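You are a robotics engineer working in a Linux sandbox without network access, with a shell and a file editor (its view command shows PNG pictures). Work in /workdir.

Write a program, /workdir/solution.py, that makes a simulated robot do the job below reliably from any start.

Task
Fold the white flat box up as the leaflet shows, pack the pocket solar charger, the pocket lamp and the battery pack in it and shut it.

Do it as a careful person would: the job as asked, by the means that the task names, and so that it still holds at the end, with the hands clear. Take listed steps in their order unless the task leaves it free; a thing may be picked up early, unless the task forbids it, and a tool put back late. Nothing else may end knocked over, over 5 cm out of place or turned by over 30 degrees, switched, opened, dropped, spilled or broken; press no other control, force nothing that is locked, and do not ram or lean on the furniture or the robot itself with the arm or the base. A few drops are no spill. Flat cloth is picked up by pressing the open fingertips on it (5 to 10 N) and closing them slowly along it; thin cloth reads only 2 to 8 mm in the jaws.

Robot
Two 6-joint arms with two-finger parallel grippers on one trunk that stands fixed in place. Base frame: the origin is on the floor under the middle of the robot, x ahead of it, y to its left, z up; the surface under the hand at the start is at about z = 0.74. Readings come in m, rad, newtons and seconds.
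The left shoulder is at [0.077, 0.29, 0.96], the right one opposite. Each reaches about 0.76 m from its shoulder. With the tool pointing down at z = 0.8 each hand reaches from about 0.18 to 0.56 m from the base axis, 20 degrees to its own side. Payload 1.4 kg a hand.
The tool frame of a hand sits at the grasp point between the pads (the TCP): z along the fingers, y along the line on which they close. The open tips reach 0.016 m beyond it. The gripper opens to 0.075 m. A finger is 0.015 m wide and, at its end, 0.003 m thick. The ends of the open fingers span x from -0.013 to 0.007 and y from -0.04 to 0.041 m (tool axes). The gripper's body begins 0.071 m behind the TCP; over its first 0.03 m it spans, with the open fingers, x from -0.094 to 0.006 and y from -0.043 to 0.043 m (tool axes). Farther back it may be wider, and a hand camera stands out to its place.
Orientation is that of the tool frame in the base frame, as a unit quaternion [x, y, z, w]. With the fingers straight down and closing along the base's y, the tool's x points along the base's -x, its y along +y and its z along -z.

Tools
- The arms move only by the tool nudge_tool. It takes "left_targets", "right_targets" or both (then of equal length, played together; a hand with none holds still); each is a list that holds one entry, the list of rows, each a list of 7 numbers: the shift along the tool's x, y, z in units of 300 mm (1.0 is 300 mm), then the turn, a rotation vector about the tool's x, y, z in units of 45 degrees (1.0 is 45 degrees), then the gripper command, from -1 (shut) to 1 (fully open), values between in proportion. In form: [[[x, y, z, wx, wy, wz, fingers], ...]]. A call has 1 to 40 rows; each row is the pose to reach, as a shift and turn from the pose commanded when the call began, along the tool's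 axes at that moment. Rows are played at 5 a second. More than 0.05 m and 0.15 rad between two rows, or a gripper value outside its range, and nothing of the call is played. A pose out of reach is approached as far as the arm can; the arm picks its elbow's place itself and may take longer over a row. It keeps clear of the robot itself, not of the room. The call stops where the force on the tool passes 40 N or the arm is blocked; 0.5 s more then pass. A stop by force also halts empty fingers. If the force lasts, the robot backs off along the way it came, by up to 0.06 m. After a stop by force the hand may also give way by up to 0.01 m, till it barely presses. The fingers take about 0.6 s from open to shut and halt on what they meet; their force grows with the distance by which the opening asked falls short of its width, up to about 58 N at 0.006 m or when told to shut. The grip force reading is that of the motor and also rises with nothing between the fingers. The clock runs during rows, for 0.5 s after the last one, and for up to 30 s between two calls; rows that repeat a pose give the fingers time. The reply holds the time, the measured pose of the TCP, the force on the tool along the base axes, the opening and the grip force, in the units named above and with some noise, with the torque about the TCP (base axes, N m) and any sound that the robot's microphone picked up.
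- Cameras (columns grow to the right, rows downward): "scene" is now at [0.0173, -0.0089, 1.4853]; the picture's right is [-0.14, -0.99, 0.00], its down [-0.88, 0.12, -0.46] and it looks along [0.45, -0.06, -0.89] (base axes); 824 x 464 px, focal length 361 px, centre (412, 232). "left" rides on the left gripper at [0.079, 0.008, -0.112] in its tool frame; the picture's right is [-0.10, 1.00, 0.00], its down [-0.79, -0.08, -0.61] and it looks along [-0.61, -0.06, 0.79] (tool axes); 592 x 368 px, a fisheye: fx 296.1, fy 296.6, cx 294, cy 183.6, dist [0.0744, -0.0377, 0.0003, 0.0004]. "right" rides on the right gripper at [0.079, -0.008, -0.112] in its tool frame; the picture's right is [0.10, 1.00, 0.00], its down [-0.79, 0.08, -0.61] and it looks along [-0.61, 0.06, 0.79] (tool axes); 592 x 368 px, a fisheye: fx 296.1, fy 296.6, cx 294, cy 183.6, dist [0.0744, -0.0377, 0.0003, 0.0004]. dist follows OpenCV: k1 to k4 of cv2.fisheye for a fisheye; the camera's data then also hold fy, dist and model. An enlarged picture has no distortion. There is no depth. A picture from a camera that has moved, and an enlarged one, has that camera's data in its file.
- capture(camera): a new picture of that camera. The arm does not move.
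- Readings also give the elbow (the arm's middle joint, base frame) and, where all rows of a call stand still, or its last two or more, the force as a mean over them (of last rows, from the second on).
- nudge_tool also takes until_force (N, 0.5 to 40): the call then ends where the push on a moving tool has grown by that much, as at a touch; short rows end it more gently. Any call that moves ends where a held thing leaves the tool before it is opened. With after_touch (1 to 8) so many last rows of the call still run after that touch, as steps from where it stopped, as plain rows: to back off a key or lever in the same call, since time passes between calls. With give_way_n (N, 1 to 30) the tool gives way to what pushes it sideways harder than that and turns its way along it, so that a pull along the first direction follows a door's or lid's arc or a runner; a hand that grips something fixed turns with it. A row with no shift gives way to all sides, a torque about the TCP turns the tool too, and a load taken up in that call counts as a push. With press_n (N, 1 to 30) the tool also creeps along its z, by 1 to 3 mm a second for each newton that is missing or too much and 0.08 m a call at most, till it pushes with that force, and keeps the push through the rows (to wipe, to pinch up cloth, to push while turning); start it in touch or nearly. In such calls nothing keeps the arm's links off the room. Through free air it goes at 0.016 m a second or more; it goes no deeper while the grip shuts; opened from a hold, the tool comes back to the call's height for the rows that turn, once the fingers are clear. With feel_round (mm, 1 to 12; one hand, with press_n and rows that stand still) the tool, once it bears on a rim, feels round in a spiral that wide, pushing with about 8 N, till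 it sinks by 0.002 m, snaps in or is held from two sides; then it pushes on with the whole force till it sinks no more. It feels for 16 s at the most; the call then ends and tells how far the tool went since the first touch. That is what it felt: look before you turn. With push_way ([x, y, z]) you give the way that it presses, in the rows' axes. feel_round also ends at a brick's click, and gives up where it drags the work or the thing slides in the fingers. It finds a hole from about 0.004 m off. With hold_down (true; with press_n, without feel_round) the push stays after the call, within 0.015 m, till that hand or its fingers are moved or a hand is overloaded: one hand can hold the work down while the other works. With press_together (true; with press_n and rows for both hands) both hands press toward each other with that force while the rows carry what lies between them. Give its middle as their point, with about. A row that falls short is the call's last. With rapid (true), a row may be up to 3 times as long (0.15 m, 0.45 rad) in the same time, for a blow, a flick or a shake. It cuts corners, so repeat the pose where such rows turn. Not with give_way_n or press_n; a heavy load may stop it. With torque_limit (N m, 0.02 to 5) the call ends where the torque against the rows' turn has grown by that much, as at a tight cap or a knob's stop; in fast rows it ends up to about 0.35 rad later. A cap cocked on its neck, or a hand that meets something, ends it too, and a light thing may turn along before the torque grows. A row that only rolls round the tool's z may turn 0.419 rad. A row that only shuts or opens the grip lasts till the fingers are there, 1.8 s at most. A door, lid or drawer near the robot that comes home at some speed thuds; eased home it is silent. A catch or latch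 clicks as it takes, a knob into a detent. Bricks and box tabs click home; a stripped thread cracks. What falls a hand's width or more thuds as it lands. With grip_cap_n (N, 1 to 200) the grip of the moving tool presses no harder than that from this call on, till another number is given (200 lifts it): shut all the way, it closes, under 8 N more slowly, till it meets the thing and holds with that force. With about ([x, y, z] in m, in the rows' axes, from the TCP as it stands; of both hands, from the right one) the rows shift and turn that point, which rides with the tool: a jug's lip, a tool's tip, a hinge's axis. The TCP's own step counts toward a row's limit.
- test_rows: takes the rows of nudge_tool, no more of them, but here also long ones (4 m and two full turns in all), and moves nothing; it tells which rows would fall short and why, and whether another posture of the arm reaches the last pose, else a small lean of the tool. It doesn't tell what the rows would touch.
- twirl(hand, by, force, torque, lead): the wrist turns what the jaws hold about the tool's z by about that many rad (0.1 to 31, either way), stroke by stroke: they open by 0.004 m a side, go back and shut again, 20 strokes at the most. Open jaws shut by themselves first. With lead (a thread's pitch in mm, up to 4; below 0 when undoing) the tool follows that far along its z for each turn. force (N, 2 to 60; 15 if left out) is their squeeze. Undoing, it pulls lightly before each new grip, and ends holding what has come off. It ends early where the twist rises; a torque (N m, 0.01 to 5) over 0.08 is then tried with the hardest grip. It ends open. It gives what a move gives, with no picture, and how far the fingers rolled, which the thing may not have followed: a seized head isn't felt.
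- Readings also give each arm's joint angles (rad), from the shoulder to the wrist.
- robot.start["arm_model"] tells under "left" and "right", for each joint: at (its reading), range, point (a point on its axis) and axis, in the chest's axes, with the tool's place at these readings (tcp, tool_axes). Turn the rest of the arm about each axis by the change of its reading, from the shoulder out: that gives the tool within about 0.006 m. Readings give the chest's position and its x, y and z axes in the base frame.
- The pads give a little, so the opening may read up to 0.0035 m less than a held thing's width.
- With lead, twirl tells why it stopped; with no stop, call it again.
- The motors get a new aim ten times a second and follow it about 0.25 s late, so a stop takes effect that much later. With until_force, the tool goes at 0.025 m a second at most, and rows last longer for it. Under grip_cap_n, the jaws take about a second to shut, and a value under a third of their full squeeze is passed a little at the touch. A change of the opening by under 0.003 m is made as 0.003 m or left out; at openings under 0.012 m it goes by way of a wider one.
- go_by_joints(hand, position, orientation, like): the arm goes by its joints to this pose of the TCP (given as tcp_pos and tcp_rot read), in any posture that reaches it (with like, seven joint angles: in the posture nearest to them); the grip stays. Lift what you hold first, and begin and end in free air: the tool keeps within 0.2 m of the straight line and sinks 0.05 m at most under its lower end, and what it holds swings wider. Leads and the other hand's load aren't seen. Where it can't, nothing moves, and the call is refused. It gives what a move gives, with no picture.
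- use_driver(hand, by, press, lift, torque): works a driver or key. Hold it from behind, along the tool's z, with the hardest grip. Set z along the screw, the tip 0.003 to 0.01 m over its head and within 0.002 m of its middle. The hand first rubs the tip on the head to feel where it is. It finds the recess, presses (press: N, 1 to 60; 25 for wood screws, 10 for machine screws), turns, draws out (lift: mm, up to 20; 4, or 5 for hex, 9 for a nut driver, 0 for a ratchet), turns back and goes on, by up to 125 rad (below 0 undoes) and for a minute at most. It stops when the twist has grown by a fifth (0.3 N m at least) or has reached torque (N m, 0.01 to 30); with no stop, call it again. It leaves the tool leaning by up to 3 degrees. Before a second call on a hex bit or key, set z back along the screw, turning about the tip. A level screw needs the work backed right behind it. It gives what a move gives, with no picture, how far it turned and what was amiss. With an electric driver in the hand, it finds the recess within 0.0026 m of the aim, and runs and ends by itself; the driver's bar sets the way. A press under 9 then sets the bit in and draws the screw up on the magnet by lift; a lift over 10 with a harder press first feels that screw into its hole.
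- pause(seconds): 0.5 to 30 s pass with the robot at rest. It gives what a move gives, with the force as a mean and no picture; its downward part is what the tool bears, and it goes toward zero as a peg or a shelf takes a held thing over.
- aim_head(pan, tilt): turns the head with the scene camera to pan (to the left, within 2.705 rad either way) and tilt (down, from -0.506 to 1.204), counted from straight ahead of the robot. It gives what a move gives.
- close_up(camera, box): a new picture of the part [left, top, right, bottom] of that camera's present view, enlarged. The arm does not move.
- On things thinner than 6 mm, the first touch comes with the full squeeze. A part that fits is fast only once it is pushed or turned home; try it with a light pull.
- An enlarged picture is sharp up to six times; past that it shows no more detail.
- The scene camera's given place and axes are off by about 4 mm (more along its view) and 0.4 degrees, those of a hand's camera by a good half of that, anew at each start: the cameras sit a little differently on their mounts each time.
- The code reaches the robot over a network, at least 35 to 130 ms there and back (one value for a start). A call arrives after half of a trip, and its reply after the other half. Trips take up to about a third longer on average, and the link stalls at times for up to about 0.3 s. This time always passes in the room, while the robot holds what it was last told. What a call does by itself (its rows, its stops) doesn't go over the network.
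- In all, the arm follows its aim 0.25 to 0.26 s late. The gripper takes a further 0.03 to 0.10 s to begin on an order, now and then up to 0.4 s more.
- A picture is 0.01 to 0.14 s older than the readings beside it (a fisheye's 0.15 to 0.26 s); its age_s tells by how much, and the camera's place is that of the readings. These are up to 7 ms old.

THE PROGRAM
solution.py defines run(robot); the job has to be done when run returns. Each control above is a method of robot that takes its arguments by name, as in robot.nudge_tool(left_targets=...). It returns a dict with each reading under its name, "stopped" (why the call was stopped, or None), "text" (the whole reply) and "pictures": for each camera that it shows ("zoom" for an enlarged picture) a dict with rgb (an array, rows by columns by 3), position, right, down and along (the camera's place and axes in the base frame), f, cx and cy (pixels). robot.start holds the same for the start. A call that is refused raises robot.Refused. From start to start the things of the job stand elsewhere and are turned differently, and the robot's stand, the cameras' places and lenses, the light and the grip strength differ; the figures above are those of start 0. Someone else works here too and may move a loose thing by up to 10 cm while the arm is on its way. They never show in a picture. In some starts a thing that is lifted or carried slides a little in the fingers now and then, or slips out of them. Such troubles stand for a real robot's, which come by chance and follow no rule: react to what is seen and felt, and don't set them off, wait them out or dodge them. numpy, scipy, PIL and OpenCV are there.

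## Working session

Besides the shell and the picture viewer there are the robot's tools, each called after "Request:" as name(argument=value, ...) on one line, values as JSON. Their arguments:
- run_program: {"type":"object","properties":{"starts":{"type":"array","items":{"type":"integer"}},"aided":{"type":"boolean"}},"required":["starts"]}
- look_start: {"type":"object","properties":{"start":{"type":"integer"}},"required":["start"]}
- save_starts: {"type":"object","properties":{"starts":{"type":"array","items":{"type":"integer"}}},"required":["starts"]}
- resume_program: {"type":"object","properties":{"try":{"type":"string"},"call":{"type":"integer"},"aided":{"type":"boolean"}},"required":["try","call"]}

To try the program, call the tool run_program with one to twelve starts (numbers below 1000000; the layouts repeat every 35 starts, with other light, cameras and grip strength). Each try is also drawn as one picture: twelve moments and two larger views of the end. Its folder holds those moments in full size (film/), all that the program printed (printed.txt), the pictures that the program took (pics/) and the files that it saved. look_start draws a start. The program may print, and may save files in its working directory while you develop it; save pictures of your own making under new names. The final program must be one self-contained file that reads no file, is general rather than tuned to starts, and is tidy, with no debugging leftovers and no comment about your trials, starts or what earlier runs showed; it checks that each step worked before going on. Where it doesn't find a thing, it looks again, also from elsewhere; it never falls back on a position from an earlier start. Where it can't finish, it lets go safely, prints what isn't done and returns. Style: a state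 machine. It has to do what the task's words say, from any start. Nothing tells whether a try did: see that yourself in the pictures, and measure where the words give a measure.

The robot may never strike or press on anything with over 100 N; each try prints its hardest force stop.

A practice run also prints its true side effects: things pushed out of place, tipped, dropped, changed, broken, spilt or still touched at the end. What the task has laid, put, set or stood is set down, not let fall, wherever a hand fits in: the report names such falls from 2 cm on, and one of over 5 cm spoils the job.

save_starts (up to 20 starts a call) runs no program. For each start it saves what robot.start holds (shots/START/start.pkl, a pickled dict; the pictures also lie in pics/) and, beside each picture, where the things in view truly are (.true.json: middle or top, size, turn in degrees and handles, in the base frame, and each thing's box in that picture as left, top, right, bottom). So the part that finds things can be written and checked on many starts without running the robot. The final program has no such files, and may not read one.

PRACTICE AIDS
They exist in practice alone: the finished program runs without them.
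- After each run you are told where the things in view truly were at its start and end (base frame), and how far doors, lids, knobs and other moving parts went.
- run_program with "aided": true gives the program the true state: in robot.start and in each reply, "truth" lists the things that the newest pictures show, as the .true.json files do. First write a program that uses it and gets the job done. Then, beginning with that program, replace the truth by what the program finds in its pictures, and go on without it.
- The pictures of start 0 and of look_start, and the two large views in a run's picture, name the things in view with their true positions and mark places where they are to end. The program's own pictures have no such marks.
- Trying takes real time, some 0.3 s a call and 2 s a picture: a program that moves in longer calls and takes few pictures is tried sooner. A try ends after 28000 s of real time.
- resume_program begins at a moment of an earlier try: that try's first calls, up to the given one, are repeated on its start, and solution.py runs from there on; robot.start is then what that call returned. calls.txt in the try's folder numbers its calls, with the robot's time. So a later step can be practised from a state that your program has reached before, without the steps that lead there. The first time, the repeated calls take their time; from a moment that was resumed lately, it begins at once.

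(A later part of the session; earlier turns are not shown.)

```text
While in 'calibrate': the right hand cannot reach [ 463. -364.   96.].
While in 'calibrate': the right hand cannot reach [ 464. -364.   97.].
While in 'calibrate': the right hand cannot reach [ 463. -364.   96.].
While in 'calibrate': the right hand cannot reach [ 463. -364.   96.].
While in 'calibrate': the right hand cannot reach [ 463. -364.   97.].
While in 'calibrate': the right hand cannot reach [ 463. -364.   96.].
While in 'calibrate': the right hand cannot reach [ 463. -364.   96.].
While in 'calibrate': the right hand cannot reach [ 463. -364.   96.].
While in 'calibrate': the right hand cannot reach [ 463. -364.   96.].
While in 'calibrate': the right hand cannot reach [ 463. -364.   96.].
While in 'calibrate': the right hand cannot reach [ 464. -364.   97.].
While in 'calibrate': the right hand cannot reach [ 463. -364.   96.].
While in 'calibrate': the right hand cannot reach [ 463. -364.   96.].
While in 'calibrate': the right hand cannot reach [ 463. -364.   97.].
While in 'calibrate': the right hand cannot reach [ 463. -364.   96.].
While in 'calibrate': the right hand cannot reach [ 463. -364.   96.].
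While in 'calibrate': the right hand cannot reach [ 463. -364.   96.].
While in 'calibrate': the right hand cannot reach [ 463. -364.   96.].
While in 'calibrate': the right hand cannot reach [ 463. -364.   96.].
While in 'calibrate': the right hand cannot reach [ 464. -364.   97.].
While in 'calibrate': the right hand cannot reach [ 463. -364.   96.].
While in 'calibrate': the right hand cannot reach [ 463. -364.   95.].
While in 'calibrate': the right hand cannot reach [ 464. -364.   97.].
While in 'calibrate': the right hand cannot reach [ 463. -364.   96.].
Not done: fold up the right side; fold up the left side; turn in the right ears; turn in the left ears; roll the front wall over and lock it; bend up the right wing; bend up the left wing; bend up the flap; pack the solar charger; pack the lamp; pack the battery pack; shut the lid; press the front wall home.

start 325: the program ran to its end; ended at 842 s after 390 calls; force stops 0; side effects: none; picture: runs/190_start325/film.png
truly, at the start (base frame, m): white flat box middle [0.401, -0.139, 0.741], turned 122.0 degrees; pocket solar charger middle [0.273, 0.037, 0.748], turned -132.0 degrees; white flat box inside top [0.4, -0.14, 0.743], turned 122.0 degrees; pocket lamp middle [0.422, 0.102, 0.749], turned 75.0 degrees; battery pack middle [0.606, 0.047, 0.749], turned -133.0 degrees; white flat box back wall middle [0.334, -0.181, 0.741], turned to -0.0 degrees (shut 90.0, open 0.0); white flat box lid middle [0.271, -0.219, 0.741], turned to -0.0 degrees (shut 90.0, open 0.0); white flat box left back ear middle [0.396, -0.282, 0.741], turned to 0.0 degrees (shut 90.0, open 0.0); white flat box left side middle [0.464, -0.241, 0.741], turned to 0.0 degrees (shut 90.0, open 0.0);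 white flat box left lid wing middle [0.325, -0.313, 0.741], turned to 0.0 degrees (shut 90.0, open 0.0); white flat box right back ear middle [0.272, -0.079, 0.741], turned to 0.0 degrees (shut 90.0, open 0.0); white flat box front wall middle [0.469, -0.098, 0.741], turned to -0.0 degrees (shut 90.0, open 0.0); white flat box right side middle [0.339, -0.038, 0.741], turned to 0.0 degrees (shut 90.0, open 0.0); white flat box right lid wing middle [0.212, -0.129, 0.741], turned to 0.0 degrees (shut 90.0, open 0.0); white flat box lid flap middle [0.211, -0.256, 0.741], turned to 0.0 degrees (shut 90.0, open 0.0); white flat box wall top middle [0.491, -0.084, 0.741], turned to -0.0 degrees (shut 90.0, open 0.0)
truly, at the end (base frame, m): white flat box middle [0.401, -0.139, 0.741], turned 122.0 degrees; pocket solar charger middle [0.273, 0.037, 0.748], turned -132.0 degrees; white flat box inside top [0.4, -0.14, 0.743], turned 122.0 degrees; pocket lamp middle [0.422, 0.102, 0.749], turned 75.0 degrees; battery pack middle [0.606, 0.047, 0.749], turned -133.0 degrees; white flat box inner wall middle [0.513, -0.071, 0.741], turned to -0.0 degrees (shut 90.0, open 0.0); white flat box right front ear middle [0.409, 0.005, 0.741], turned to -0.0 degrees (shut 90.0, open 0.0); white flat box wall top middle [0.491, -0.084, 0.741], turned to -0.0 degrees (shut 90.0, open 0.0); white flat box left lid wing middle [0.325, -0.313, 0.741], turned to 0.0 degrees (shut 90.0, open 0.0); white flat box front wall middle [0.469, -0.098, 0.741], turned to -0.0 degrees (shut 90.0, open 0.0); white flat box lid flap middle [0.211, -0.256, 0.741], turned to 0.0 degrees (shut 90.0, open 0.0); white flat box left back ear middle [0.396, -0.282, 0.741], turned to 0.0 degrees (shut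 90.0, open 0.0); white flat box right side middle [0.339, -0.038, 0.741], turned to 0.0 degrees (shut 90.0, open 0.0); white flat box lid middle [0.271, -0.219, 0.741], turned to -0.0 degrees (shut 90.0, open 0.0); white flat box left front ear middle [0.533, -0.198, 0.741], turned to -0.0 degrees (shut 90.0, open 0.0); white flat box back wall middle [0.334, -0.181, 0.741], turned to -0.0 degrees (shut 90.0, open 0.0)
truly, parts that move: white flat box back wall turns from 90 (shut) to 0 (open) degrees: -0 at the start, -0 to -0 on the way, -0 at the end; white flat box lid turns from 90 (shut) to 0 (open) degrees: -0 at the start, -0 to -0 on the way, -0 at the end; white flat box left back ear turns from 90 (shut) to 0 (open) degrees: 0 at the start, 0 to 0 on the way, 0 at the end; white flat box left side turns from 90 (shut) to 0 (open) degrees: 0 at the start, 0 to 0 on the way, 0 at the end; white flat box left lid wing turns from 90 (shut) to 0 (open) degrees: 0 at the start, 0 to 0 on the way, 0 at the end; white flat box right back ear turns from 90 (shut) to 0 (open) degrees: 0 at the start, 0 to 0 on the way, 0 at the end; white flat box front wall turns from 90 (shut) to 0 (open) degrees: -0 at the start, -0 to -0 on the way, -0 at the end; white flat box right side turns from 90 (shut) to 0 (open) degrees: 0 at the start, 0 to 0 on the way, 0 at the end
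While in 'calibrate': the left hand cannot reach [536.  82. 116.].
While in 'calibrate': the left hand cannot reach [535.  82. 116.].
While in 'calibrate': the left hand cannot reach [536.  82. 116.].
While in 'calibrate': the left hand cannot reach [535.  82. 116.].
While in 'calibrate': the left hand cannot reach [536.  82. 116.].
While in 'calibrate': the left hand cannot reach [535.  82. 116.].
While in 'calibrate': the left hand cannot reach [536.  82. 116.].
While in 'calibrate': the left hand cannot reach [535.  82. 116.].
While in 'inspect': the left hand cannot reach [551. 128. 121.].
While in 'calibrate': the left hand cannot reach [536.  82. 116.].
While in 'calibrate': the left hand cannot reach [543.  57. 123.].
While in 'calibrate': the left hand cannot reach [536.  82. 116.].
While in 'calibrate': the left hand cannot reach [535.  82. 116.].
While in 'calibrate': the left hand cannot reach [536.  82. 116.].
While in 'calibrate': the left hand cannot reach [535.  82. 116.].
While in 'calibrate': the left hand cannot reach [536.  82. 116.].
While in 'calibrate': the left hand cannot reach [535.  82. 116.].
While in 'calibrate': the left hand cannot reach [536.  82. 116.].
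While in 'calibrate': the left hand cannot reach [535.  82. 116.].
While in 'calibrate': the left hand cannot reach [536.  82. 116.].
While in 'inspect': the left hand cannot reach [554. 130. 122.].
While in 'calibrate': the left hand cannot reach [535.  82. 116.].
While in 'calibrate': the left hand cannot reach [536.  82. 116.].
While in 'calibrate': the left hand cannot reach [544.  58. 124.].
While in 'calibrate': the left hand cannot reach [536.  82. 116.].
While in 'calibrate': the left hand cannot reach [535.  82. 116.].
While in 'calibrate': the left hand cannot reach [536.  82. 116.].
While in 'calibrate': the left hand cannot reach [535.  82. 116.].
While in 'calibrate': the left hand cannot reach [536.  82. 116.].
While in 'calibrate': the left hand cannot reach [535.  82. 116.].
While in 'calibrate': the left hand cannot reach [536.  82. 116.].
While in 'give_up': the left hand cannot reach [552. 129. 121.].
Not done: fold up the right side; fold up the left side; turn in the right ears; turn in the left ears; roll the front wall over and lock it; bend up the right wing; bend up the left wing; bend up the flap; pack the solar charger; pack the lamp; pack the battery pack; shut the lid; press the front wall home.

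start 327: the program ran to its end; ended at 1353 s after 640 calls; force stops 0; side effects: none; picture: runs/190_start327/film.png
truly, at the start (base frame, m): white flat box middle [0.457, -0.005, 0.741], turned 171.0 degrees; pocket solar charger middle [0.279, 0.152, 0.748], turned 134.0 degrees; white flat box inside top [0.457, -0.007, 0.743], turned 171.0 degrees; pocket lamp middle [0.417, 0.199, 0.749], turned -160.0 degrees; battery pack middle [0.616, 0.133, 0.749], turned 63.0 degrees; white flat box right back ear middle [0.327, -0.064, 0.741], turned to 0.0 degrees (shut 90.0, open 0.0); white flat box right front ear middle [0.353, 0.094, 0.741], turned to -0.0 degrees (shut 90.0, open 0.0); white flat box right lid wing middle [0.326, -0.142, 0.741], turned to 0.0 degrees (shut 90.0, open 0.0); white flat box right side middle [0.34, 0.014, 0.741], turned to 0.0 degrees (shut 90.0, open 0.0); white flat box inner wall middle [0.478, 0.124, 0.741], turned to -0.0 degrees (shut 90.0, open 0.0); white flat box wall top middle [0.474, 0.099, 0.741], turned to -0.0 degrees (shut 90.0, open 0.0); white flat box back wall middle [0.445, -0.083, 0.741], turned to -0.0 degrees (shut 90.0, open 0.0); white flat box lid middle [0.433, -0.156, 0.741], turned to -0.0 degrees (shut 90.0, open 0.0); white flat box front wall middle [0.47, 0.073, 0.741], turned to -0.0 degrees (shut 90.0, open 0.0); white flat box lid flap middle [0.422, -0.225, 0.741], turned to 0.0 degrees (shut 90.0, open 0.0); white flat box left lid wing middle [0.539, -0.176, 0.741], turned to 0.0 degrees (shut 90.0, open 0.0)
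truly, at the end (base frame, m): white flat box middle [0.377, -0.061, 0.741], turned -32.0 degrees; pocket solar charger middle [0.424, -0.081, 0.751], turned 149.0 degrees; white flat box inside top [0.378, -0.06, 0.743], turned -32.0 degrees; battery pack middle [0.337, -0.024, 0.752], turned -32.0 degrees; red plug middle [0.277, -0.732, 0.746], turned 0.0 degrees; box leaflet middle [0.6, -0.49, 0.873], turned -88.0 degrees; green plug middle [0.307, -0.797, 0.746], turned 0.0 degrees; white flat box wall top middle [0.349, -0.107, 0.787], turned to 87.2 degrees (shut 90.0, open 0.0); white flat box front wall middle [0.347, -0.109, 0.764], turned to 89.3 degrees (shut 90.0, open 0.0); white flat box inner wall middle [0.351, -0.103, 0.765], turned to 91.8 degrees (shut 90.0, open 0.0); white flat box lid flap middle [0.353, -0.1, 0.767], turned to 86.3 degrees (shut 90.0, open 0.0); white flat box left front ear middle [0.291, -0.07, 0.764], turned to 89.6 degrees (shut 90.0, open 0.0)
truly, parts that move: white flat box right back ear turns from 90 (shut) to 0 (open) degrees: 0 at the start, -27.2 to 152.3 on the way, 89.1 at the end; white flat box right front ear turns from 90 (shut) to 0 (open) degrees: -0 at the start, -27.3 to 151 on the way, 89.6 at the end; white flat box right lid wing turns from 90 (shut) to 0 (open) degrees: 0 at the start, 0 to 109 on the way, 87.5 at the end; white flat box right side turns from 90 (shut) to 0 (open) degrees: 0 at the start, -2 to 145.9 on the way, 89.3 at the end; white flat box inner wall turns from 90 (shut) to 0 (open) degrees: -0 at the start, -0 to 110.1 on the way, 91.8 at the end; white flat box wall top turns from 90 (shut) to 0 (open) degrees: -0 at the start, -0 to 97.9 on the way, 87.2 at the end; white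 flat box back wall turns from 90 (shut) to 0 (open) degrees: -0 at the start, -5.5 to 90.6 on the way, 87.4 at the end; white flat box lid turns from 90 (shut) to 0 (open) degrees: -0 at the start, -4.6 to 93.3 on the way, 93.3 at the end
While in 'shift': the right jaws read 42.8 mm.
While in 'shift': the right jaws read 42.8 mm.
While in 'shift': the right jaws read 42.8 mm.
While in 'shift': the solar charger has slipped from the fingers.
The box is folded, packed and shut.

start 328: the program ran to its end; ended at 1160 s after 583 calls; force stops 0; side effects: none; picture: runs/190_start328/film.png
truly, at the start (base frame, m): white flat box middle [0.486, -0.004, 0.741], turned 99.0 degrees; pocket solar charger middle [0.274, 0.141, 0.748], turned -154.0 degrees; white flat box inside top [0.484, -0.004, 0.743], turned 99.0 degrees; pocket lamp middle [0.38, 0.198, 0.749], turned 78.0 degrees; battery pack middle [0.519, 0.233, 0.749], turned -55.0 degrees; white flat box lid flap middle [0.266, -0.04, 0.741], turned to 0.0 degrees (shut 90.0, open 0.0); white flat box lid middle [0.335, -0.028, 0.741], turned to -0.0 degrees (shut 90.0, open 0.0); white flat box left lid wing middle [0.349, -0.136, 0.741], turned to 0.0 degrees (shut 90.0, open 0.0); white flat box right lid wing middle [0.315, 0.078, 0.741], turned to 0.0 degrees (shut 90.0, open 0.0); white flat box back wall middle [0.408, -0.016, 0.741], turned to -0.0 degrees (shut 90.0, open 0.0); white flat box left back ear middle [0.427, -0.134, 0.741], turned to 0.0 degrees (shut 90.0, open 0.0); white flat box right back ear middle [0.389, 0.101, 0.741], turned to 0.0 degrees (shut 90.0, open 0.0); white flat box right side middle [0.467, 0.114, 0.741], turned to 0.0 degrees (shut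 90.0, open 0.0); white flat box left side middle [0.505, -0.121, 0.741], turned to 0.0 degrees (shut 90.0, open 0.0); white flat box right front ear middle [0.547, 0.127, 0.741], turned to -0.0 degrees (shut 90.0, open 0.0); white flat box front wall middle [0.564, 0.009, 0.741], turned to -0.0 degrees (shut 90.0, open 0.0)
truly, at the end (base frame, m): white flat box middle [0.366, -0.001, 0.741], turned -36.0 degrees; white flat box inside top [0.367, 0.001, 0.743], turned -36.0 degrees; battery pack middle [0.325, 0.038, 0.752], turned 143.0 degrees; red plug middle [0.277, -0.682, 0.746], turned 0.0 degrees; yellow plug middle [0.337, -0.677, 0.746], turned 0.0 degrees; white plug middle [0.397, -0.697, 0.746], turned 0.0 degrees; green plug middle [0.307, -0.747, 0.746], turned 0.0 degrees; box leaflet middle [0.584, -0.398, 0.873], turned -86.0 degrees; white flat box left lid wing middle [0.293, 0.057, 0.77], turned to 87.4 degrees (shut 90.0, open 0.0); white flat box left side middle [0.288, 0.056, 0.764], turned to 89.1 degrees (shut 90.0, open 0.0)
truly, parts that move: white flat box lid flap turns from 90 (shut) to 0 (open) degrees: 0 at the start, 0 to 139 on the way, 87.6 at the end; white flat box lid turns from 90 (shut) to 0 (open) degrees: -0 at the start, -5.3 to 92.1 on the way, 92.1 at the end; white flat box left lid wing turns from 90 (shut) to 0 (open) degrees: 0 at the start, 0 to 103.4 on the way, 87.4 at the end; white flat box right lid wing turns from 90 (shut) to 0 (open) degrees: 0 at the start, 0 to 105.5 on the way, 87.6 at the end; white flat box back wall turns from 90 (shut) to 0 (open) degrees: -0 at the start, -4.4 to 90.6 on the way, 87.9 at the end; white flat box left back ear turns from 90 (shut) to 0 (open) degrees: 0 at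 the start, -27 to 151.7 on the way, 89.4 at the end; white flat box right back ear turns from 90 (shut) to 0 (open) degrees: 0 at the start, -19.8 to 151.4 on the way, 89.1 at the end; white flat box right side turns from 90 (shut) to 0 (open) degrees: 0 at the start, 0 to 143.3 on the way, 89.8 at the end
While in 'shift': the solar charger seems to have been moved.
The box is folded, packed and shut.

start 331: the program ran to its end; ended at 1048 s after 514 calls; force stops 0; side effects: none; picture: runs/190_start331/film.png
truly, at the start (base frame, m): white flat box middle [0.44, -0.086, 0.741], turned 151.0 degrees; pocket solar charger middle [0.249, 0.091, 0.748], turned -83.0 degrees; white flat box inside top [0.439, -0.088, 0.743], turned 151.0 degrees; pocket lamp middle [0.355, 0.171, 0.749], turned -170.0 degrees; battery pack middle [0.469, 0.128, 0.749], turned -107.0 degrees; white flat box right back ear middle [0.297, -0.096, 0.741], turned to 0.0 degrees (shut 90.0, open 0.0); white flat box right side middle [0.336, -0.027, 0.741], turned to 0.0 degrees (shut 90.0, open 0.0); white flat box right lid wing middle [0.269, -0.168, 0.741], turned to 0.0 degrees (shut 90.0, open 0.0); white flat box right front ear middle [0.376, 0.044, 0.741], turned to -0.0 degrees (shut 90.0, open 0.0); white flat box back wall middle [0.401, -0.155, 0.741], turned to -0.0 degrees (shut 90.0, open 0.0); white flat box lid middle [0.364, -0.22, 0.741], turned to -0.0 degrees (shut 90.0, open 0.0); white flat box lid flap middle [0.33, -0.28, 0.741], turned to 0.0 degrees (shut 90.0, open 0.0); white flat box inner wall middle [0.504, 0.028, 0.741], turned to -0.0 degrees (shut 90.0, open 0.0); white flat box front wall middle [0.479, -0.017, 0.741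], turned to -0.0 degrees (shut 90.0, open 0.0); white flat box wall top middle [0.491, 0.005, 0.741], turned to -0.0 degrees (shut 90.0, open 0.0); white flat box left back ear middle [0.504, -0.213, 0.741], turned to 0.0 degrees (shut 90.0, open 0.0)
truly, at the end (base frame, m): white flat box middle [0.368, -0.048, 0.741], turned -18.0 degrees; white flat box inside top [0.369, -0.046, 0.743], turned -18.0 degrees; battery pack middle [0.322, -0.024, 0.752], turned 162.0 degrees; yellow plug middle [0.287, -0.727, 0.746], turned 0.0 degrees; red plug middle [0.227, -0.732, 0.746], turned 0.0 degrees; box leaflet middle [0.593, -0.47, 0.873], turned -89.0 degrees; green plug middle [0.257, -0.797, 0.746], turned 0.0 degrees; blue plug middle [0.317, -0.792, 0.746], turned 0.0 degrees; white flat box wall top middle [0.351, -0.098, 0.787], turned to 89.0 degrees (shut 90.0, open 0.0); white flat box front wall middle [0.35, -0.102, 0.764], turned to 89.3 degrees (shut 90.0, open 0.0); white flat box inner wall middle [0.353, -0.095, 0.765], turned to 90.1 degrees (shut 90.0, open 0.0); white flat box lid flap middle [0.354, -0.091, 0.769], turned to 87.1 degrees (shut 90.0, open 0.0); white flat box left front ear middle [0.287, -0.077, 0.764], turned to 89.6 degrees (shut 90.0, open 0.0)
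truly, parts that move: white flat box right back ear turns from 90 (shut) to 0 (open) degrees: 0 at the start, -22.2 to 151.7 on the way, 88.9 at the end; white flat box right side turns from 90 (shut) to 0 (open) degrees: 0 at the start, -0.9 to 144.1 on the way, 89.1 at the end; white flat box right lid wing turns from 90 (shut) to 0 (open) degrees: 0 at the start, 0 to 106.1 on the way, 87.4 at the end; white flat box right front ear turns from 90 (shut) to 0 (open) degrees: -0 at the start, -22.2 to 150.4 on the way, 89.6 at the end; white flat box back wall turns from 90 (shut) to 0 (open) degrees: -0 at the start, -3.1 to 90.6 on the way, 87.1 at the end; white flat box lid turns from 90 (shut) to 0 (open) degrees: -0 at the start, -5.1 to 92.4 on the way, 92.3 at the end; white flat box lid flap turns from 90 (shut) to 0 (open) degrees: 0 at the start, 0 to 138.7 on the way, 87.1 at the end; white flat box inner wall turns from 90 (shut) to 0 (open) degrees: -0 at the start, -0 to 110.6 on the way, 90.1 at the end
While in 'shift': the lamp seems to have been moved.
The box is folded, packed and shut.

start 337: the program ran to its end; ended at 1312 s after 656 calls; force stops 0; side effects: none; picture: runs/190_start337/film.png
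truly, at the start (base frame, m): white flat box middle [0.235, -0.312, 0.741], turned -135.0 degrees; pocket solar charger middle [0.291, -0.014, 0.748], turned -126.0 degrees; white flat box inside top [0.236, -0.313, 0.743], turned -135.0 degrees; pocket lamp middle [0.368, -0.118, 0.749], turned 148.0 degrees; battery pack middle [0.444, -0.228, 0.749], turned 156.0 degrees; white flat box left front ear middle [0.262, -0.17, 0.741], turned to -0.0 degrees (shut 90.0, open 0.0); white flat box lid middle [0.343, -0.421, 0.741], turned to -0.0 degrees (shut 90.0, open 0.0); white flat box right lid wing middle [0.268, -0.499, 0.741], turned to 0.0 degrees (shut 90.0, open 0.0); white flat box back wall middle [0.291, -0.368, 0.741], turned to -0.0 degrees (shut 90.0, open 0.0); white flat box left side middle [0.32, -0.228, 0.741], turned to 0.0 degrees (shut 90.0, open 0.0); white flat box right back ear middle [0.206, -0.452, 0.741], turned to 0.0 degrees (shut 90.0, open 0.0); white flat box lid flap middle [0.392, -0.47, 0.741], turned to 0.0 degrees (shut 90.0, open 0.0); white flat box inner wall middle [0.143, -0.219, 0.741], turned to -0.0 degrees (shut 90.0, open 0.0); white flat box wall top middle [0.161, -0.237, 0.741], turned to -0.0 degrees (shut 90.0, open 0.0); white flat box front wall middle [0.179, -0.256, 0.741], turned to -0.0 degrees (shut 90.0, open 0.0); white flat box right side middle [0.15, -0.396, 0.741], turned to 0.0 degrees (shut 90.0, open 0.0)
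truly, at the end (base frame, m): white flat box middle [0.353, -0.197, 0.741], turned -25.0 degrees; pocket solar charger middle [0.399, -0.223, 0.751], turned -25.0 degrees; white flat box inside top [0.354, -0.195, 0.743], turned -25.0 degrees; pocket lamp middle [0.352, -0.193, 0.752], turned 156.0 degrees; battery pack middle [0.306, -0.17, 0.752], turned 155.0 degrees; white flat box wall top middle [0.331, -0.246, 0.787], turned to 90.0 degrees (shut 90.0, open 0.0); white flat box front wall middle [0.33, -0.249, 0.764], turned to 89.3 degrees (shut 90.0, open 0.0); white flat box inner wall middle [0.333, -0.242, 0.764], turned to 89.1 degrees (shut 90.0, open 0.0); white flat box right front ear middle [0.393, -0.274, 0.764], turned to 89.6 degrees (shut 90.0, open 0.0); white flat box lid flap middle [0.334, -0.238, 0.767], turned to 86.5 degrees (shut 90.0, open 0.0); white flat box left front ear middle [0.269, -0.217, 0.764], turned to 89.6 degrees (shut 90.0, open 0.0); box leaflet middle [0.061, -0.683, 0.873], turned -126.0 degrees; white flat box lid middle [0.356, -0.191, 0.786], turned to 93.1 degrees (shut 90.0, open 0.0); white flat box right lid wing middle [0.439, -0.231, 0.77], turned to 87.5 degrees (shut 90.0, open 0.0); white flat box right side middle [0.441, -0.237, 0.764], turned to 89.3 degrees (shut 90.0, open 0.0); white flat box left lid wing middle [0.271, -0.154, 0.77], turned to 87.5 degrees (shut 90.0, open 0.0)
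truly, parts that move: white flat box left front ear turns from 90 (shut) to 0 (open) degrees: -0 at the start, -27.9 to 151.8 on the way, 89.6 at the end; white flat box lid turns from 90 (shut) to 0 (open) degrees: -0 at the start, -6 to 93.1 on the way, 93.1 at the end; white flat box right lid wing turns from 90 (shut) to 0 (open) degrees: 0 at the start, 0 to 105.8 on the way, 87.5 at the end; white flat box back wall turns from 90 (shut) to 0 (open) degrees: -0 at the start, -4.9 to 90.6 on the way, 87.6 at the end; white flat box left side turns from 90 (shut) to 0 (open) degrees: 0 at the start, -1.3 to 146.7 on the way, 89.3 at the end; white flat box right back ear turns from 90 (shut) to 0 (open) degrees: 0 at the start, -24.3 to 152 on the way, 90.3 at the end; white flat box lid flap turns from 90 (shut) to 0 (open) degrees: 0 at the start, 0 to 137.4 on the way, 86.5 at the end; white flat box inner wall turns from 90 (shut) to 0 (open) degrees: -0 at the start, -0 to 109.3 on the way, 89.1 at the end
While in 'choose': no place for the box is within reach.
While in 'pack': the lamp seems to have been moved.
While in 'pack': stopped in row 2 (right hand): the arm was blocked; the commanded pose is now the measured one.
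The box is folded, packed and shut.

start 339: the program ran to its end; ended at 1004 s after 476 calls; force stops 0; side effects: none; picture: runs/190_start339/film.png
truly, at the start (base frame, m): white flat box middle [0.406, -0.22, 0.741], turned -61.0 degrees; pocket solar charger middle [0.33, 0.025, 0.748], turned 148.0 degrees; white flat box inside top [0.407, -0.219, 0.743], turned -61.0 degrees; pocket lamp middle [0.441, 0.027, 0.749], turned 23.0 degrees; battery pack middle [0.584, 0.058, 0.749], turned 152.0 degrees; white flat box front wall middle [0.337, -0.259, 0.741], turned to -0.0 degrees (shut 90.0, open 0.0); white flat box wall top middle [0.314, -0.272, 0.741], turned to -0.0 degrees (shut 90.0, open 0.0); white flat box left front ear middle [0.276, -0.157, 0.741], turned to -0.0 degrees (shut 90.0, open 0.0); white flat box inner wall middle [0.292, -0.284, 0.741], turned to -0.0 degrees (shut 90.0, open 0.0); white flat box left side middle [0.347, -0.116, 0.741], turned to 0.0 degrees (shut 90.0, open 0.0); white flat box back wall middle [0.475, -0.181, 0.741], turned to -0.0 degrees (shut 90.0, open 0.0); white flat box left back ear middle [0.416, -0.078, 0.741], turned to 0.0 degrees (shut 90.0, open 0.0); white flat box right front ear middle [0.393, -0.364, 0.741], turned to -0.0 degrees (shut 90.0, open 0.0); white flat box right side middle [0.464, -0.324, 0.741], turned to 0.0 degrees (shut 90.0, open 0.0); white flat box left lid wing middle [0.489, -0.05, 0.741], turned to 0.0 degrees (shut 90.0, open 0.0); white flat box right back ear middle [0.533, -0.285, 0.741], turned to 0.0 degrees (shut 90.0, open 0.0)
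truly, at the end (base frame, m): white flat box middle [0.386, -0.06, 0.741], turned -154.0 degrees; pocket solar charger middle [0.343, -0.088, 0.751], turned -153.0 degrees; white flat box inside top [0.387, -0.062, 0.743], turned -154.0 degrees; white flat box right back ear middle [0.346, -0.139, 0.764], turned to 89.4 degrees (shut 90.0, open 0.0); white flat box right lid wing middle [0.305, -0.105, 0.768], turned to 87.6 degrees (shut 90.0, open 0.0); white flat box right side middle [0.3, -0.102, 0.764], turned to 89.6 degrees (shut 90.0, open 0.0); red plug middle [0.327, -0.832, 0.746], turned 0.0 degrees; white flat box back wall middle [0.412, -0.111, 0.764], turned to 88.3 degrees (shut 90.0, open 0.0); yellow plug middle [0.387, -0.827, 0.746], turned 0.0 degrees
truly, parts that move: white flat box front wall turns from 90 (shut) to 0 (open) degrees: -0 at the start, -0.5 to 90.9 on the way, 89.3 at the end; white flat box wall top turns from 90 (shut) to 0 (open) degrees: -0 at the start, -0 to 98.5 on the way, 89.5 at the end; white flat box left front ear turns from 90 (shut) to 0 (open) degrees: -0 at the start, -22.6 to 151.7 on the way, 89.6 at the end; white flat box inner wall turns from 90 (shut) to 0 (open) degrees: -0 at the start, -0 to 111.3 on the way, 89.6 at the end; white flat box left side turns from 90 (shut) to 0 (open) degrees: 0 at the start, 0 to 144.3 on the way, 89.5 at the end; white flat box back wall turns from 90 (shut) to 0 (open) degrees: -0 at the start, -4.9 to 90.6 on the way, 88.3 at the end; white flat box left back ear turns from 90 (shut) to 0 (open) degrees: 0 at the start, -22.6 to 151 on the way, 89.6 at the end; white flat box right front ear turns from 90 (shut) to 0 (open) degrees: -0 at the start, -27.9 to 151.9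 on the way, 89.6 at the end
The box is folded, packed and shut.

start 342: the program ran to its end; ended at 1104 s after 546 calls; force stops 0; side effects: none; picture: runs/190_start342/film.png
truly, at the start (base frame, m): white flat box middle [0.454, -0.091, 0.741], turned -95.0 degrees; pocket solar charger middle [0.341, 0.11, 0.748], turned -2.0 degrees; white flat box inside top [0.456, -0.091, 0.743], turned -95.0 degrees; pocket lamp middle [0.433, 0.169, 0.749], turned -133.0 degrees; battery pack middle [0.623, 0.158, 0.749], turned -116.0 degrees; white flat box left front ear middle [0.383, 0.035, 0.741], turned to -0.0 degrees (shut 90.0, open 0.0); white flat box inner wall middle [0.324, -0.08, 0.741], turned to -0.0 degrees (shut 90.0, open 0.0); white flat box wall top middle [0.35, -0.082, 0.741], turned to -0.0 degrees (shut 90.0, open 0.0); white flat box front wall middle [0.375, -0.084, 0.741], turned to -0.0 degrees (shut 90.0, open 0.0); white flat box right front ear middle [0.363, -0.203, 0.741], turned to -0.0 degrees (shut 90.0, open 0.0); white flat box left side middle [0.464, 0.028, 0.741], turned to 0.0 degrees (shut 90.0, open 0.0); white flat box right side middle [0.444, -0.21, 0.741], turned to 0.0 degrees (shut 90.0, open 0.0); white flat box back wall middle [0.533, -0.097, 0.741], turned to -0.0 degrees (shut 90.0, open 0.0); white flat box left back ear middle [0.543, 0.021, 0.741], turned to 0.0 degrees (shut 90.0, open 0.0); white flat box right back ear middle [0.523, -0.216, 0.741], turned to 0.0 degrees (shut 90.0, open 0.0); white flat box lid middle [0.607, -0.103, 0.741], turned to -0.0 degrees (shut 90.0, open 0.0)
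truly, at the end (base frame, m): white flat box middle [0.456, 0.089, 0.741], turned -170.0 degrees; pocket solar charger middle [0.408, 0.076, 0.751], turned -170.0 degrees; white flat box inside top [0.456, 0.088, 0.743], turned -170.0 degrees; pocket lamp middle [0.461, 0.088, 0.752], turned -169.0 degrees; battery pack middle [0.513, 0.095, 0.752], turned -170.0 degrees; white plug middle [0.447, -0.747, 0.746], turned 0.0 degrees; white flat box wall top middle [0.446, 0.142, 0.786], turned to 91.6 degrees (shut 90.0, open 0.0); white flat box front wall middle [0.445, 0.145, 0.764], turned to 89.3 degrees (shut 90.0, open 0.0); white flat box inner wall middle [0.447, 0.138, 0.764], turned to 87.5 degrees (shut 90.0, open 0.0); white flat box lid flap middle [0.448, 0.134, 0.766], turned to 86.1 degrees (shut 90.0, open 0.0); box leaflet middle [0.656, -0.45, 0.873], turned -81.0 degrees; white flat box right side middle [0.36, 0.072, 0.764], turned to 89.4 degrees (shut 90.0, open 0.0); white flat box right lid wing middle [0.365, 0.068, 0.769], turned to 87.5 degrees (shut 90.0, open 0.0)
truly, parts that move: white flat box left front ear turns from 90 (shut) to 0 (open) degrees: -0 at the start, -21.3 to 152.3 on the way, 89.6 at the end; white flat box inner wall turns from 90 (shut) to 0 (open) degrees: -0 at the start, -0 to 108.5 on the way, 87.5 at the end; white flat box wall top turns from 90 (shut) to 0 (open) degrees: -0 at the start, -0 to 98.9 on the way, 91.6 at the end; white flat box front wall turns from 90 (shut) to 0 (open) degrees: -0 at the start, -0.1 to 91.1 on the way, 89.3 at the end; white flat box right front ear turns from 90 (shut) to 0 (open) degrees: -0 at the start, -21.5 to 152.2 on the way, 89.6 at the end; white flat box left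 side turns from 90 (shut) to 0 (open) degrees: 0 at the start, -0.1 to 143.8 on the way, 89.4 at the end; white flat box right side turns from 90 (shut) to 0 (open) degrees: 0 at the start, -0.2 to 143.8 on the way, 89.4 at the end; white flat box back wall turns from 90 (shut) to 0 (open) degrees: -0 at the start, -3.1 to 90.6 on the way, 87.6 at the end
While in 'shift': the battery pack seems to have been moved.
The box is folded, packed and shut.

start 344: the program ran to its end; ended at 1037 s after 502 calls; force stops 1, the hardest at 40 N; side effects: none; picture: runs/190_start344/film.png
truly, at the start (base frame, m): white flat box middle [0.327, -0.193, 0.741], turned -60.0 degrees; pocket solar charger middle [0.265, 0.1, 0.748], turned -3.0 degrees; white flat box inside top [0.328, -0.192, 0.743], turned -60.0 degrees; pocket lamp middle [0.365, 0.084, 0.749], turned 12.0 degrees; battery pack middle [0.449, 0.046, 0.749], turned -144.0 degrees; white flat box back wall middle [0.395, -0.153, 0.741], turned to -0.0 degrees (shut 90.0, open 0.0); white flat box front wall middle [0.258, -0.234, 0.741], turned to -0.0 degrees (shut 90.0, open 0.0); white flat box right side middle [0.387, -0.296, 0.741], turned to 0.0 degrees (shut 90.0, open 0.0); white flat box wall top middle [0.236, -0.247, 0.741], turned to -0.0 degrees (shut 90.0, open 0.0); white flat box right back ear middle [0.455, -0.256, 0.741], turned to 0.0 degrees (shut 90.0, open 0.0); white flat box left side middle [0.266, -0.091, 0.741], turned to 0.0 degrees (shut 90.0, open 0.0); white flat box right front ear middle [0.316, -0.337, 0.741], turned to -0.0 degrees (shut 90.0, open 0.0); white flat box inner wall middle [0.214, -0.26, 0.741], turned to -0.0 degrees (shut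 90.0, open 0.0); white flat box lid middle [0.459, -0.116, 0.741], turned to -0.0 degrees (shut 90.0, open 0.0); white flat box left back ear middle [0.334, -0.051, 0.741], turned to 0.0 degrees (shut 90.0, open 0.0); white flat box left front ear middle [0.196, -0.132, 0.741], turned to -0.0 degrees (shut 90.0, open 0.0)
truly, at the end (base frame, m): white flat box middle [0.379, -0.095, 0.741], turned -157.0 degrees; white flat box inside top [0.38, -0.097, 0.743], turned -157.0 degrees; battery pack middle [0.433, -0.077, 0.752], turned 24.0 degrees; white flat box right back ear middle [0.334, -0.172, 0.764], turned to 89.8 degrees (shut 90.0, open 0.0); white flat box right lid wing middle [0.295, -0.136, 0.77], turned to 87.4 degrees (shut 90.0, open 0.0); white flat box right side middle [0.29, -0.133, 0.764], turned to 89.1 degrees (shut 90.0, open 0.0); white flat box back wall middle [0.402, -0.148, 0.764], turned to 87.4 degrees (shut 90.0, open 0.0); box leaflet middle [0.638, -0.531, 0.873], turned -89.0 degrees; red plug middle [0.277, -0.832, 0.746], turned 0.0 degrees; white flat box lid middle [0.382, -0.101, 0.786], turned to 92.6 degrees (shut 90.0, open 0.0)
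truly, parts that move: white flat box back wall turns from 90 (shut) to 0 (open) degrees: -0 at the start, -4.6 to 90.6 on the way, 87.4 at the end; white flat box front wall turns from 90 (shut) to 0 (open) degrees: -0 at the start, -0.2 to 90.7 on the way, 89.3 at the end; white flat box right side turns from 90 (shut) to 0 (open) degrees: 0 at the start, -0.2 to 141.7 on the way, 89.1 at the end; white flat box wall top turns from 90 (shut) to 0 (open) degrees: -0 at the start, -0 to 98.3 on the way, 89.2 at the end; white flat box right back ear turns from 90 (shut) to 0 (open) degrees: 0 at the start, -15.2 to 152.1 on the way, 89.8 at the end; white flat box left side turns from 90 (shut) to 0 (open) degrees: 0 at the start, -1 to 147.1 on the way, 89.1 at the end; white flat box right front ear turns from 90 (shut) to 0 (open) degrees: -0 at the start, -15.3 to 151.7 on the way, 89.6 at the end; white flat box inner wall turns from 90 (shut) to 0 (open) degrees: -0 at the start, -0 to 108.1 on the way, 89.9 at the end
The box is folded, packed and shut.

start 348: the program ran to its end; ended at 1064 s after 505 calls; force stops 0; side effects: none; picture: runs/190_start348/film.png
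truly, at the start (base frame, m): white flat box middle [0.532, -0.215, 0.741], turned 82.0 degrees; pocket solar charger middle [0.495, 0.049, 0.748], turned 42.0 degrees; white flat box inside top [0.53, -0.215, 0.743], turned 82.0 degrees; pocket lamp middle [0.618, 0.01, 0.749], turned 9.0 degrees; battery pack middle [0.724, 0.093, 0.749], turned -173.0 degrees; white flat box lid flap middle [0.312, -0.182, 0.741], turned to -0.0 degrees (shut 90.0, open 0.0); white flat box lid middle [0.38, -0.193, 0.741], turned to -0.0 degrees (shut 90.0, open 0.0); white flat box left lid wing middle [0.362, -0.299, 0.741], turned to 0.0 degrees (shut 90.0, open 0.0); white flat box back wall middle [0.453, -0.204, 0.741], turned to -0.0 degrees (shut 90.0, open 0.0); white flat box left back ear middle [0.437, -0.321, 0.741], turned to 0.0 degrees (shut 90.0, open 0.0); white flat box right lid wing middle [0.394, -0.085, 0.741], turned to 0.0 degrees (shut 90.0, open 0.0); white flat box right back ear middle [0.472, -0.086, 0.741], turned to 0.0 degrees (shut 90.0, open 0.0); white flat box left side middle [0.514, -0.333, 0.741], turned to 0.0 degrees (shut 90.0, open 0.0); white flat box right side middle [0.549, -0.097, 0.741], turned to 0.0 degrees (shut 90.0, open 0.0); white flat box front wall middle [0.61, -0.227, 0.741], turned to -0.0 degrees (shut 90.0, open 0.0); white flat box left front ear middle [0.595, -0.345, 0.741], turned to -0.0 degrees (shut 90.0, open 0.0)
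truly, at the end (base frame, m): white flat box middle [0.48, -0.03, 0.741], turned -154.0 degrees; pocket solar charger middle [0.436, -0.058, 0.751], turned -154.0 degrees; white flat box inside top [0.48, -0.031, 0.743], turned -154.0 degrees; pocket lamp middle [0.484, -0.03, 0.752], turned 27.0 degrees; battery pack middle [0.736, 0.1, 0.749], turned 10.0 degrees; white flat box right lid wing middle [0.458, -0.215, 0.755], turned to 55.3 degrees (shut 90.0, open 0.0); white flat box right back ear middle [0.44, -0.111, 0.764], turned to 86.9 degrees (shut 90.0, open 0.0); white flat box lid flap middle [0.573, -0.217, 0.759], turned to 77.2 degrees (shut 90.0, open 0.0)
truly, parts that move: white flat box lid flap turns from 90 (shut) to 0 (open) degrees: -0 at the start, -0 to 137.8 on the way, 77.2 at the end; white flat box lid turns from 90 (shut) to 0 (open) degrees: -0 at the start, -5.7 to 4.3 on the way, -0.1 at the end; white flat box left lid wing turns from 90 (shut) to 0 (open) degrees: 0 at the start, 0 to 100.4 on the way, 55.4 at the end; white flat box back wall turns from 90 (shut) to 0 (open) degrees: -0 at the start, -5.1 to 1.1 on the way, 0.1 at the end; white flat box left back ear turns from 90 (shut) to 0 (open) degrees: 0 at the start, -20.4 to 151.7 on the way, 87.2 at the end; white flat box right lid wing turns from 90 (shut) to 0 (open) degrees: 0 at the start, 0 to 100.5 on the way, 55.3 at the end; white flat box right back ear turns from 90 (shut) to 0 (open) degrees: 0 at the start, -17.4 to 151.3 on the way, 86.9 at the end; white flat box left side turns from 90 (shut) to 0 (open) degrees: 0 at the start, -0.2 to 143.4 on the way, 89.7 at the end
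While in 'shift': the left jaws read 63.8 mm.
While in 'shift': the battery pack has slipped from the fingers.
While in 'shift': the left jaws read 64.0 mm.
While in 'pack': the solar charger seems to have been moved.
Not done: pack the battery pack; shut the lid; press the front wall home.
```

```bash
cd /workdir; ls parts; ls runs | tail -30; cat runs/190_start324/printed.txt | head -20; cat runs/190_start325/printed.txt | head -10; cat runs/190_start348/printed.txt
```

```text
10_base.py
15_box.py
20_skills.py
25_play.py
28_view.py
29_room.py
30_plan.py
40_see.py
50_job.py
188_start280
188_start281
188_start282
188_start283
188_start285
188_start286
188_start287
188_start288
188_start291
188_start299
188_start301
188_start312
189_start226
189_start234
189_start237
189_start249
189_start253
189_start288
190_start319
190_start323
190_start324
190_start325
190_start327
190_start328
190_start331
190_start337
190_start339
190_start342
190_start344
190_start348
While in 'calibrate': the right hand cannot reach [ 464. -364.   97.].
While in 'calibrate': the right hand cannot reach [ 463. -364.   96.].
While in 'calibrate': the right hand cannot reach [ 463. -364.   96.].
While in 'calibrate': the right hand cannot reach [ 464. -364.   97.].
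While in 'calibrate': the right hand cannot reach [ 463. -364.   95.].
While in 'calibrate': the right hand cannot reach [ 464. -364.   97.].
While in 'calibrate': the right hand cannot reach [ 463. -364.   96.].
While in 'calibrate': the right hand cannot reach [ 463. -364.   96.].
While in 'calibrate': the right hand cannot reach [ 464. -364.   97.].
While in 'calibrate': the right hand cannot reach [ 463. -364.   96.].
While in 'calibrate': the right hand cannot reach [ 463. -364.   96.].
While in 'calibrate': the right hand cannot reach [ 463. -364.   97.].
While in 'calibrate': the right hand cannot reach [ 463. -364.   96.].
While in 'calibrate': the right hand cannot reach [ 463. -364.   96.].
While in 'calibrate': the right hand cannot reach [ 463. -364.   96.].
While in 'calibrate': the right hand cannot reach [ 463. -364.   96.].
While in 'calibrate': the right hand cannot reach [ 463. -364.   96.].
While in 'calibrate': the right hand cannot reach [ 464. -364.   97.].
While in 'calibrate': the right hand cannot reach [ 463. -364.   96.].
While in 'calibrate': the right hand cannot reach [ 463. -364.   96.].
While in 'calibrate': the left hand cannot reach [536.  82. 116.].
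While in 'calibrate': the left hand cannot reach [535.  82. 116.].
While in 'calibrate': the left hand cannot reach [536.  82. 116.].
While in 'calibrate': the left hand cannot reach [535.  82. 116.].
While in 'calibrate': the left hand cannot reach [536.  82. 116.].
While in 'calibrate': the left hand cannot reach [535.  82. 116.].
While in 'calibrate': the left hand cannot reach [536.  82. 116.].
While in 'calibrate': the left hand cannot reach [535.  82. 116.].
While in 'inspect': the left hand cannot reach [551. 128. 121.].
While in 'calibrate': the left hand cannot reach [536.  82. 116.].
While in 'shift': the left jaws read 63.8 mm.
While in 'shift': the battery pack has slipped from the fingers.
While in 'shift': the left jaws read 64.0 mm.
While in 'pack': the solar charger seems to have been moved.
Not done: pack the battery pack; shut the lid; press the front wall home.
```

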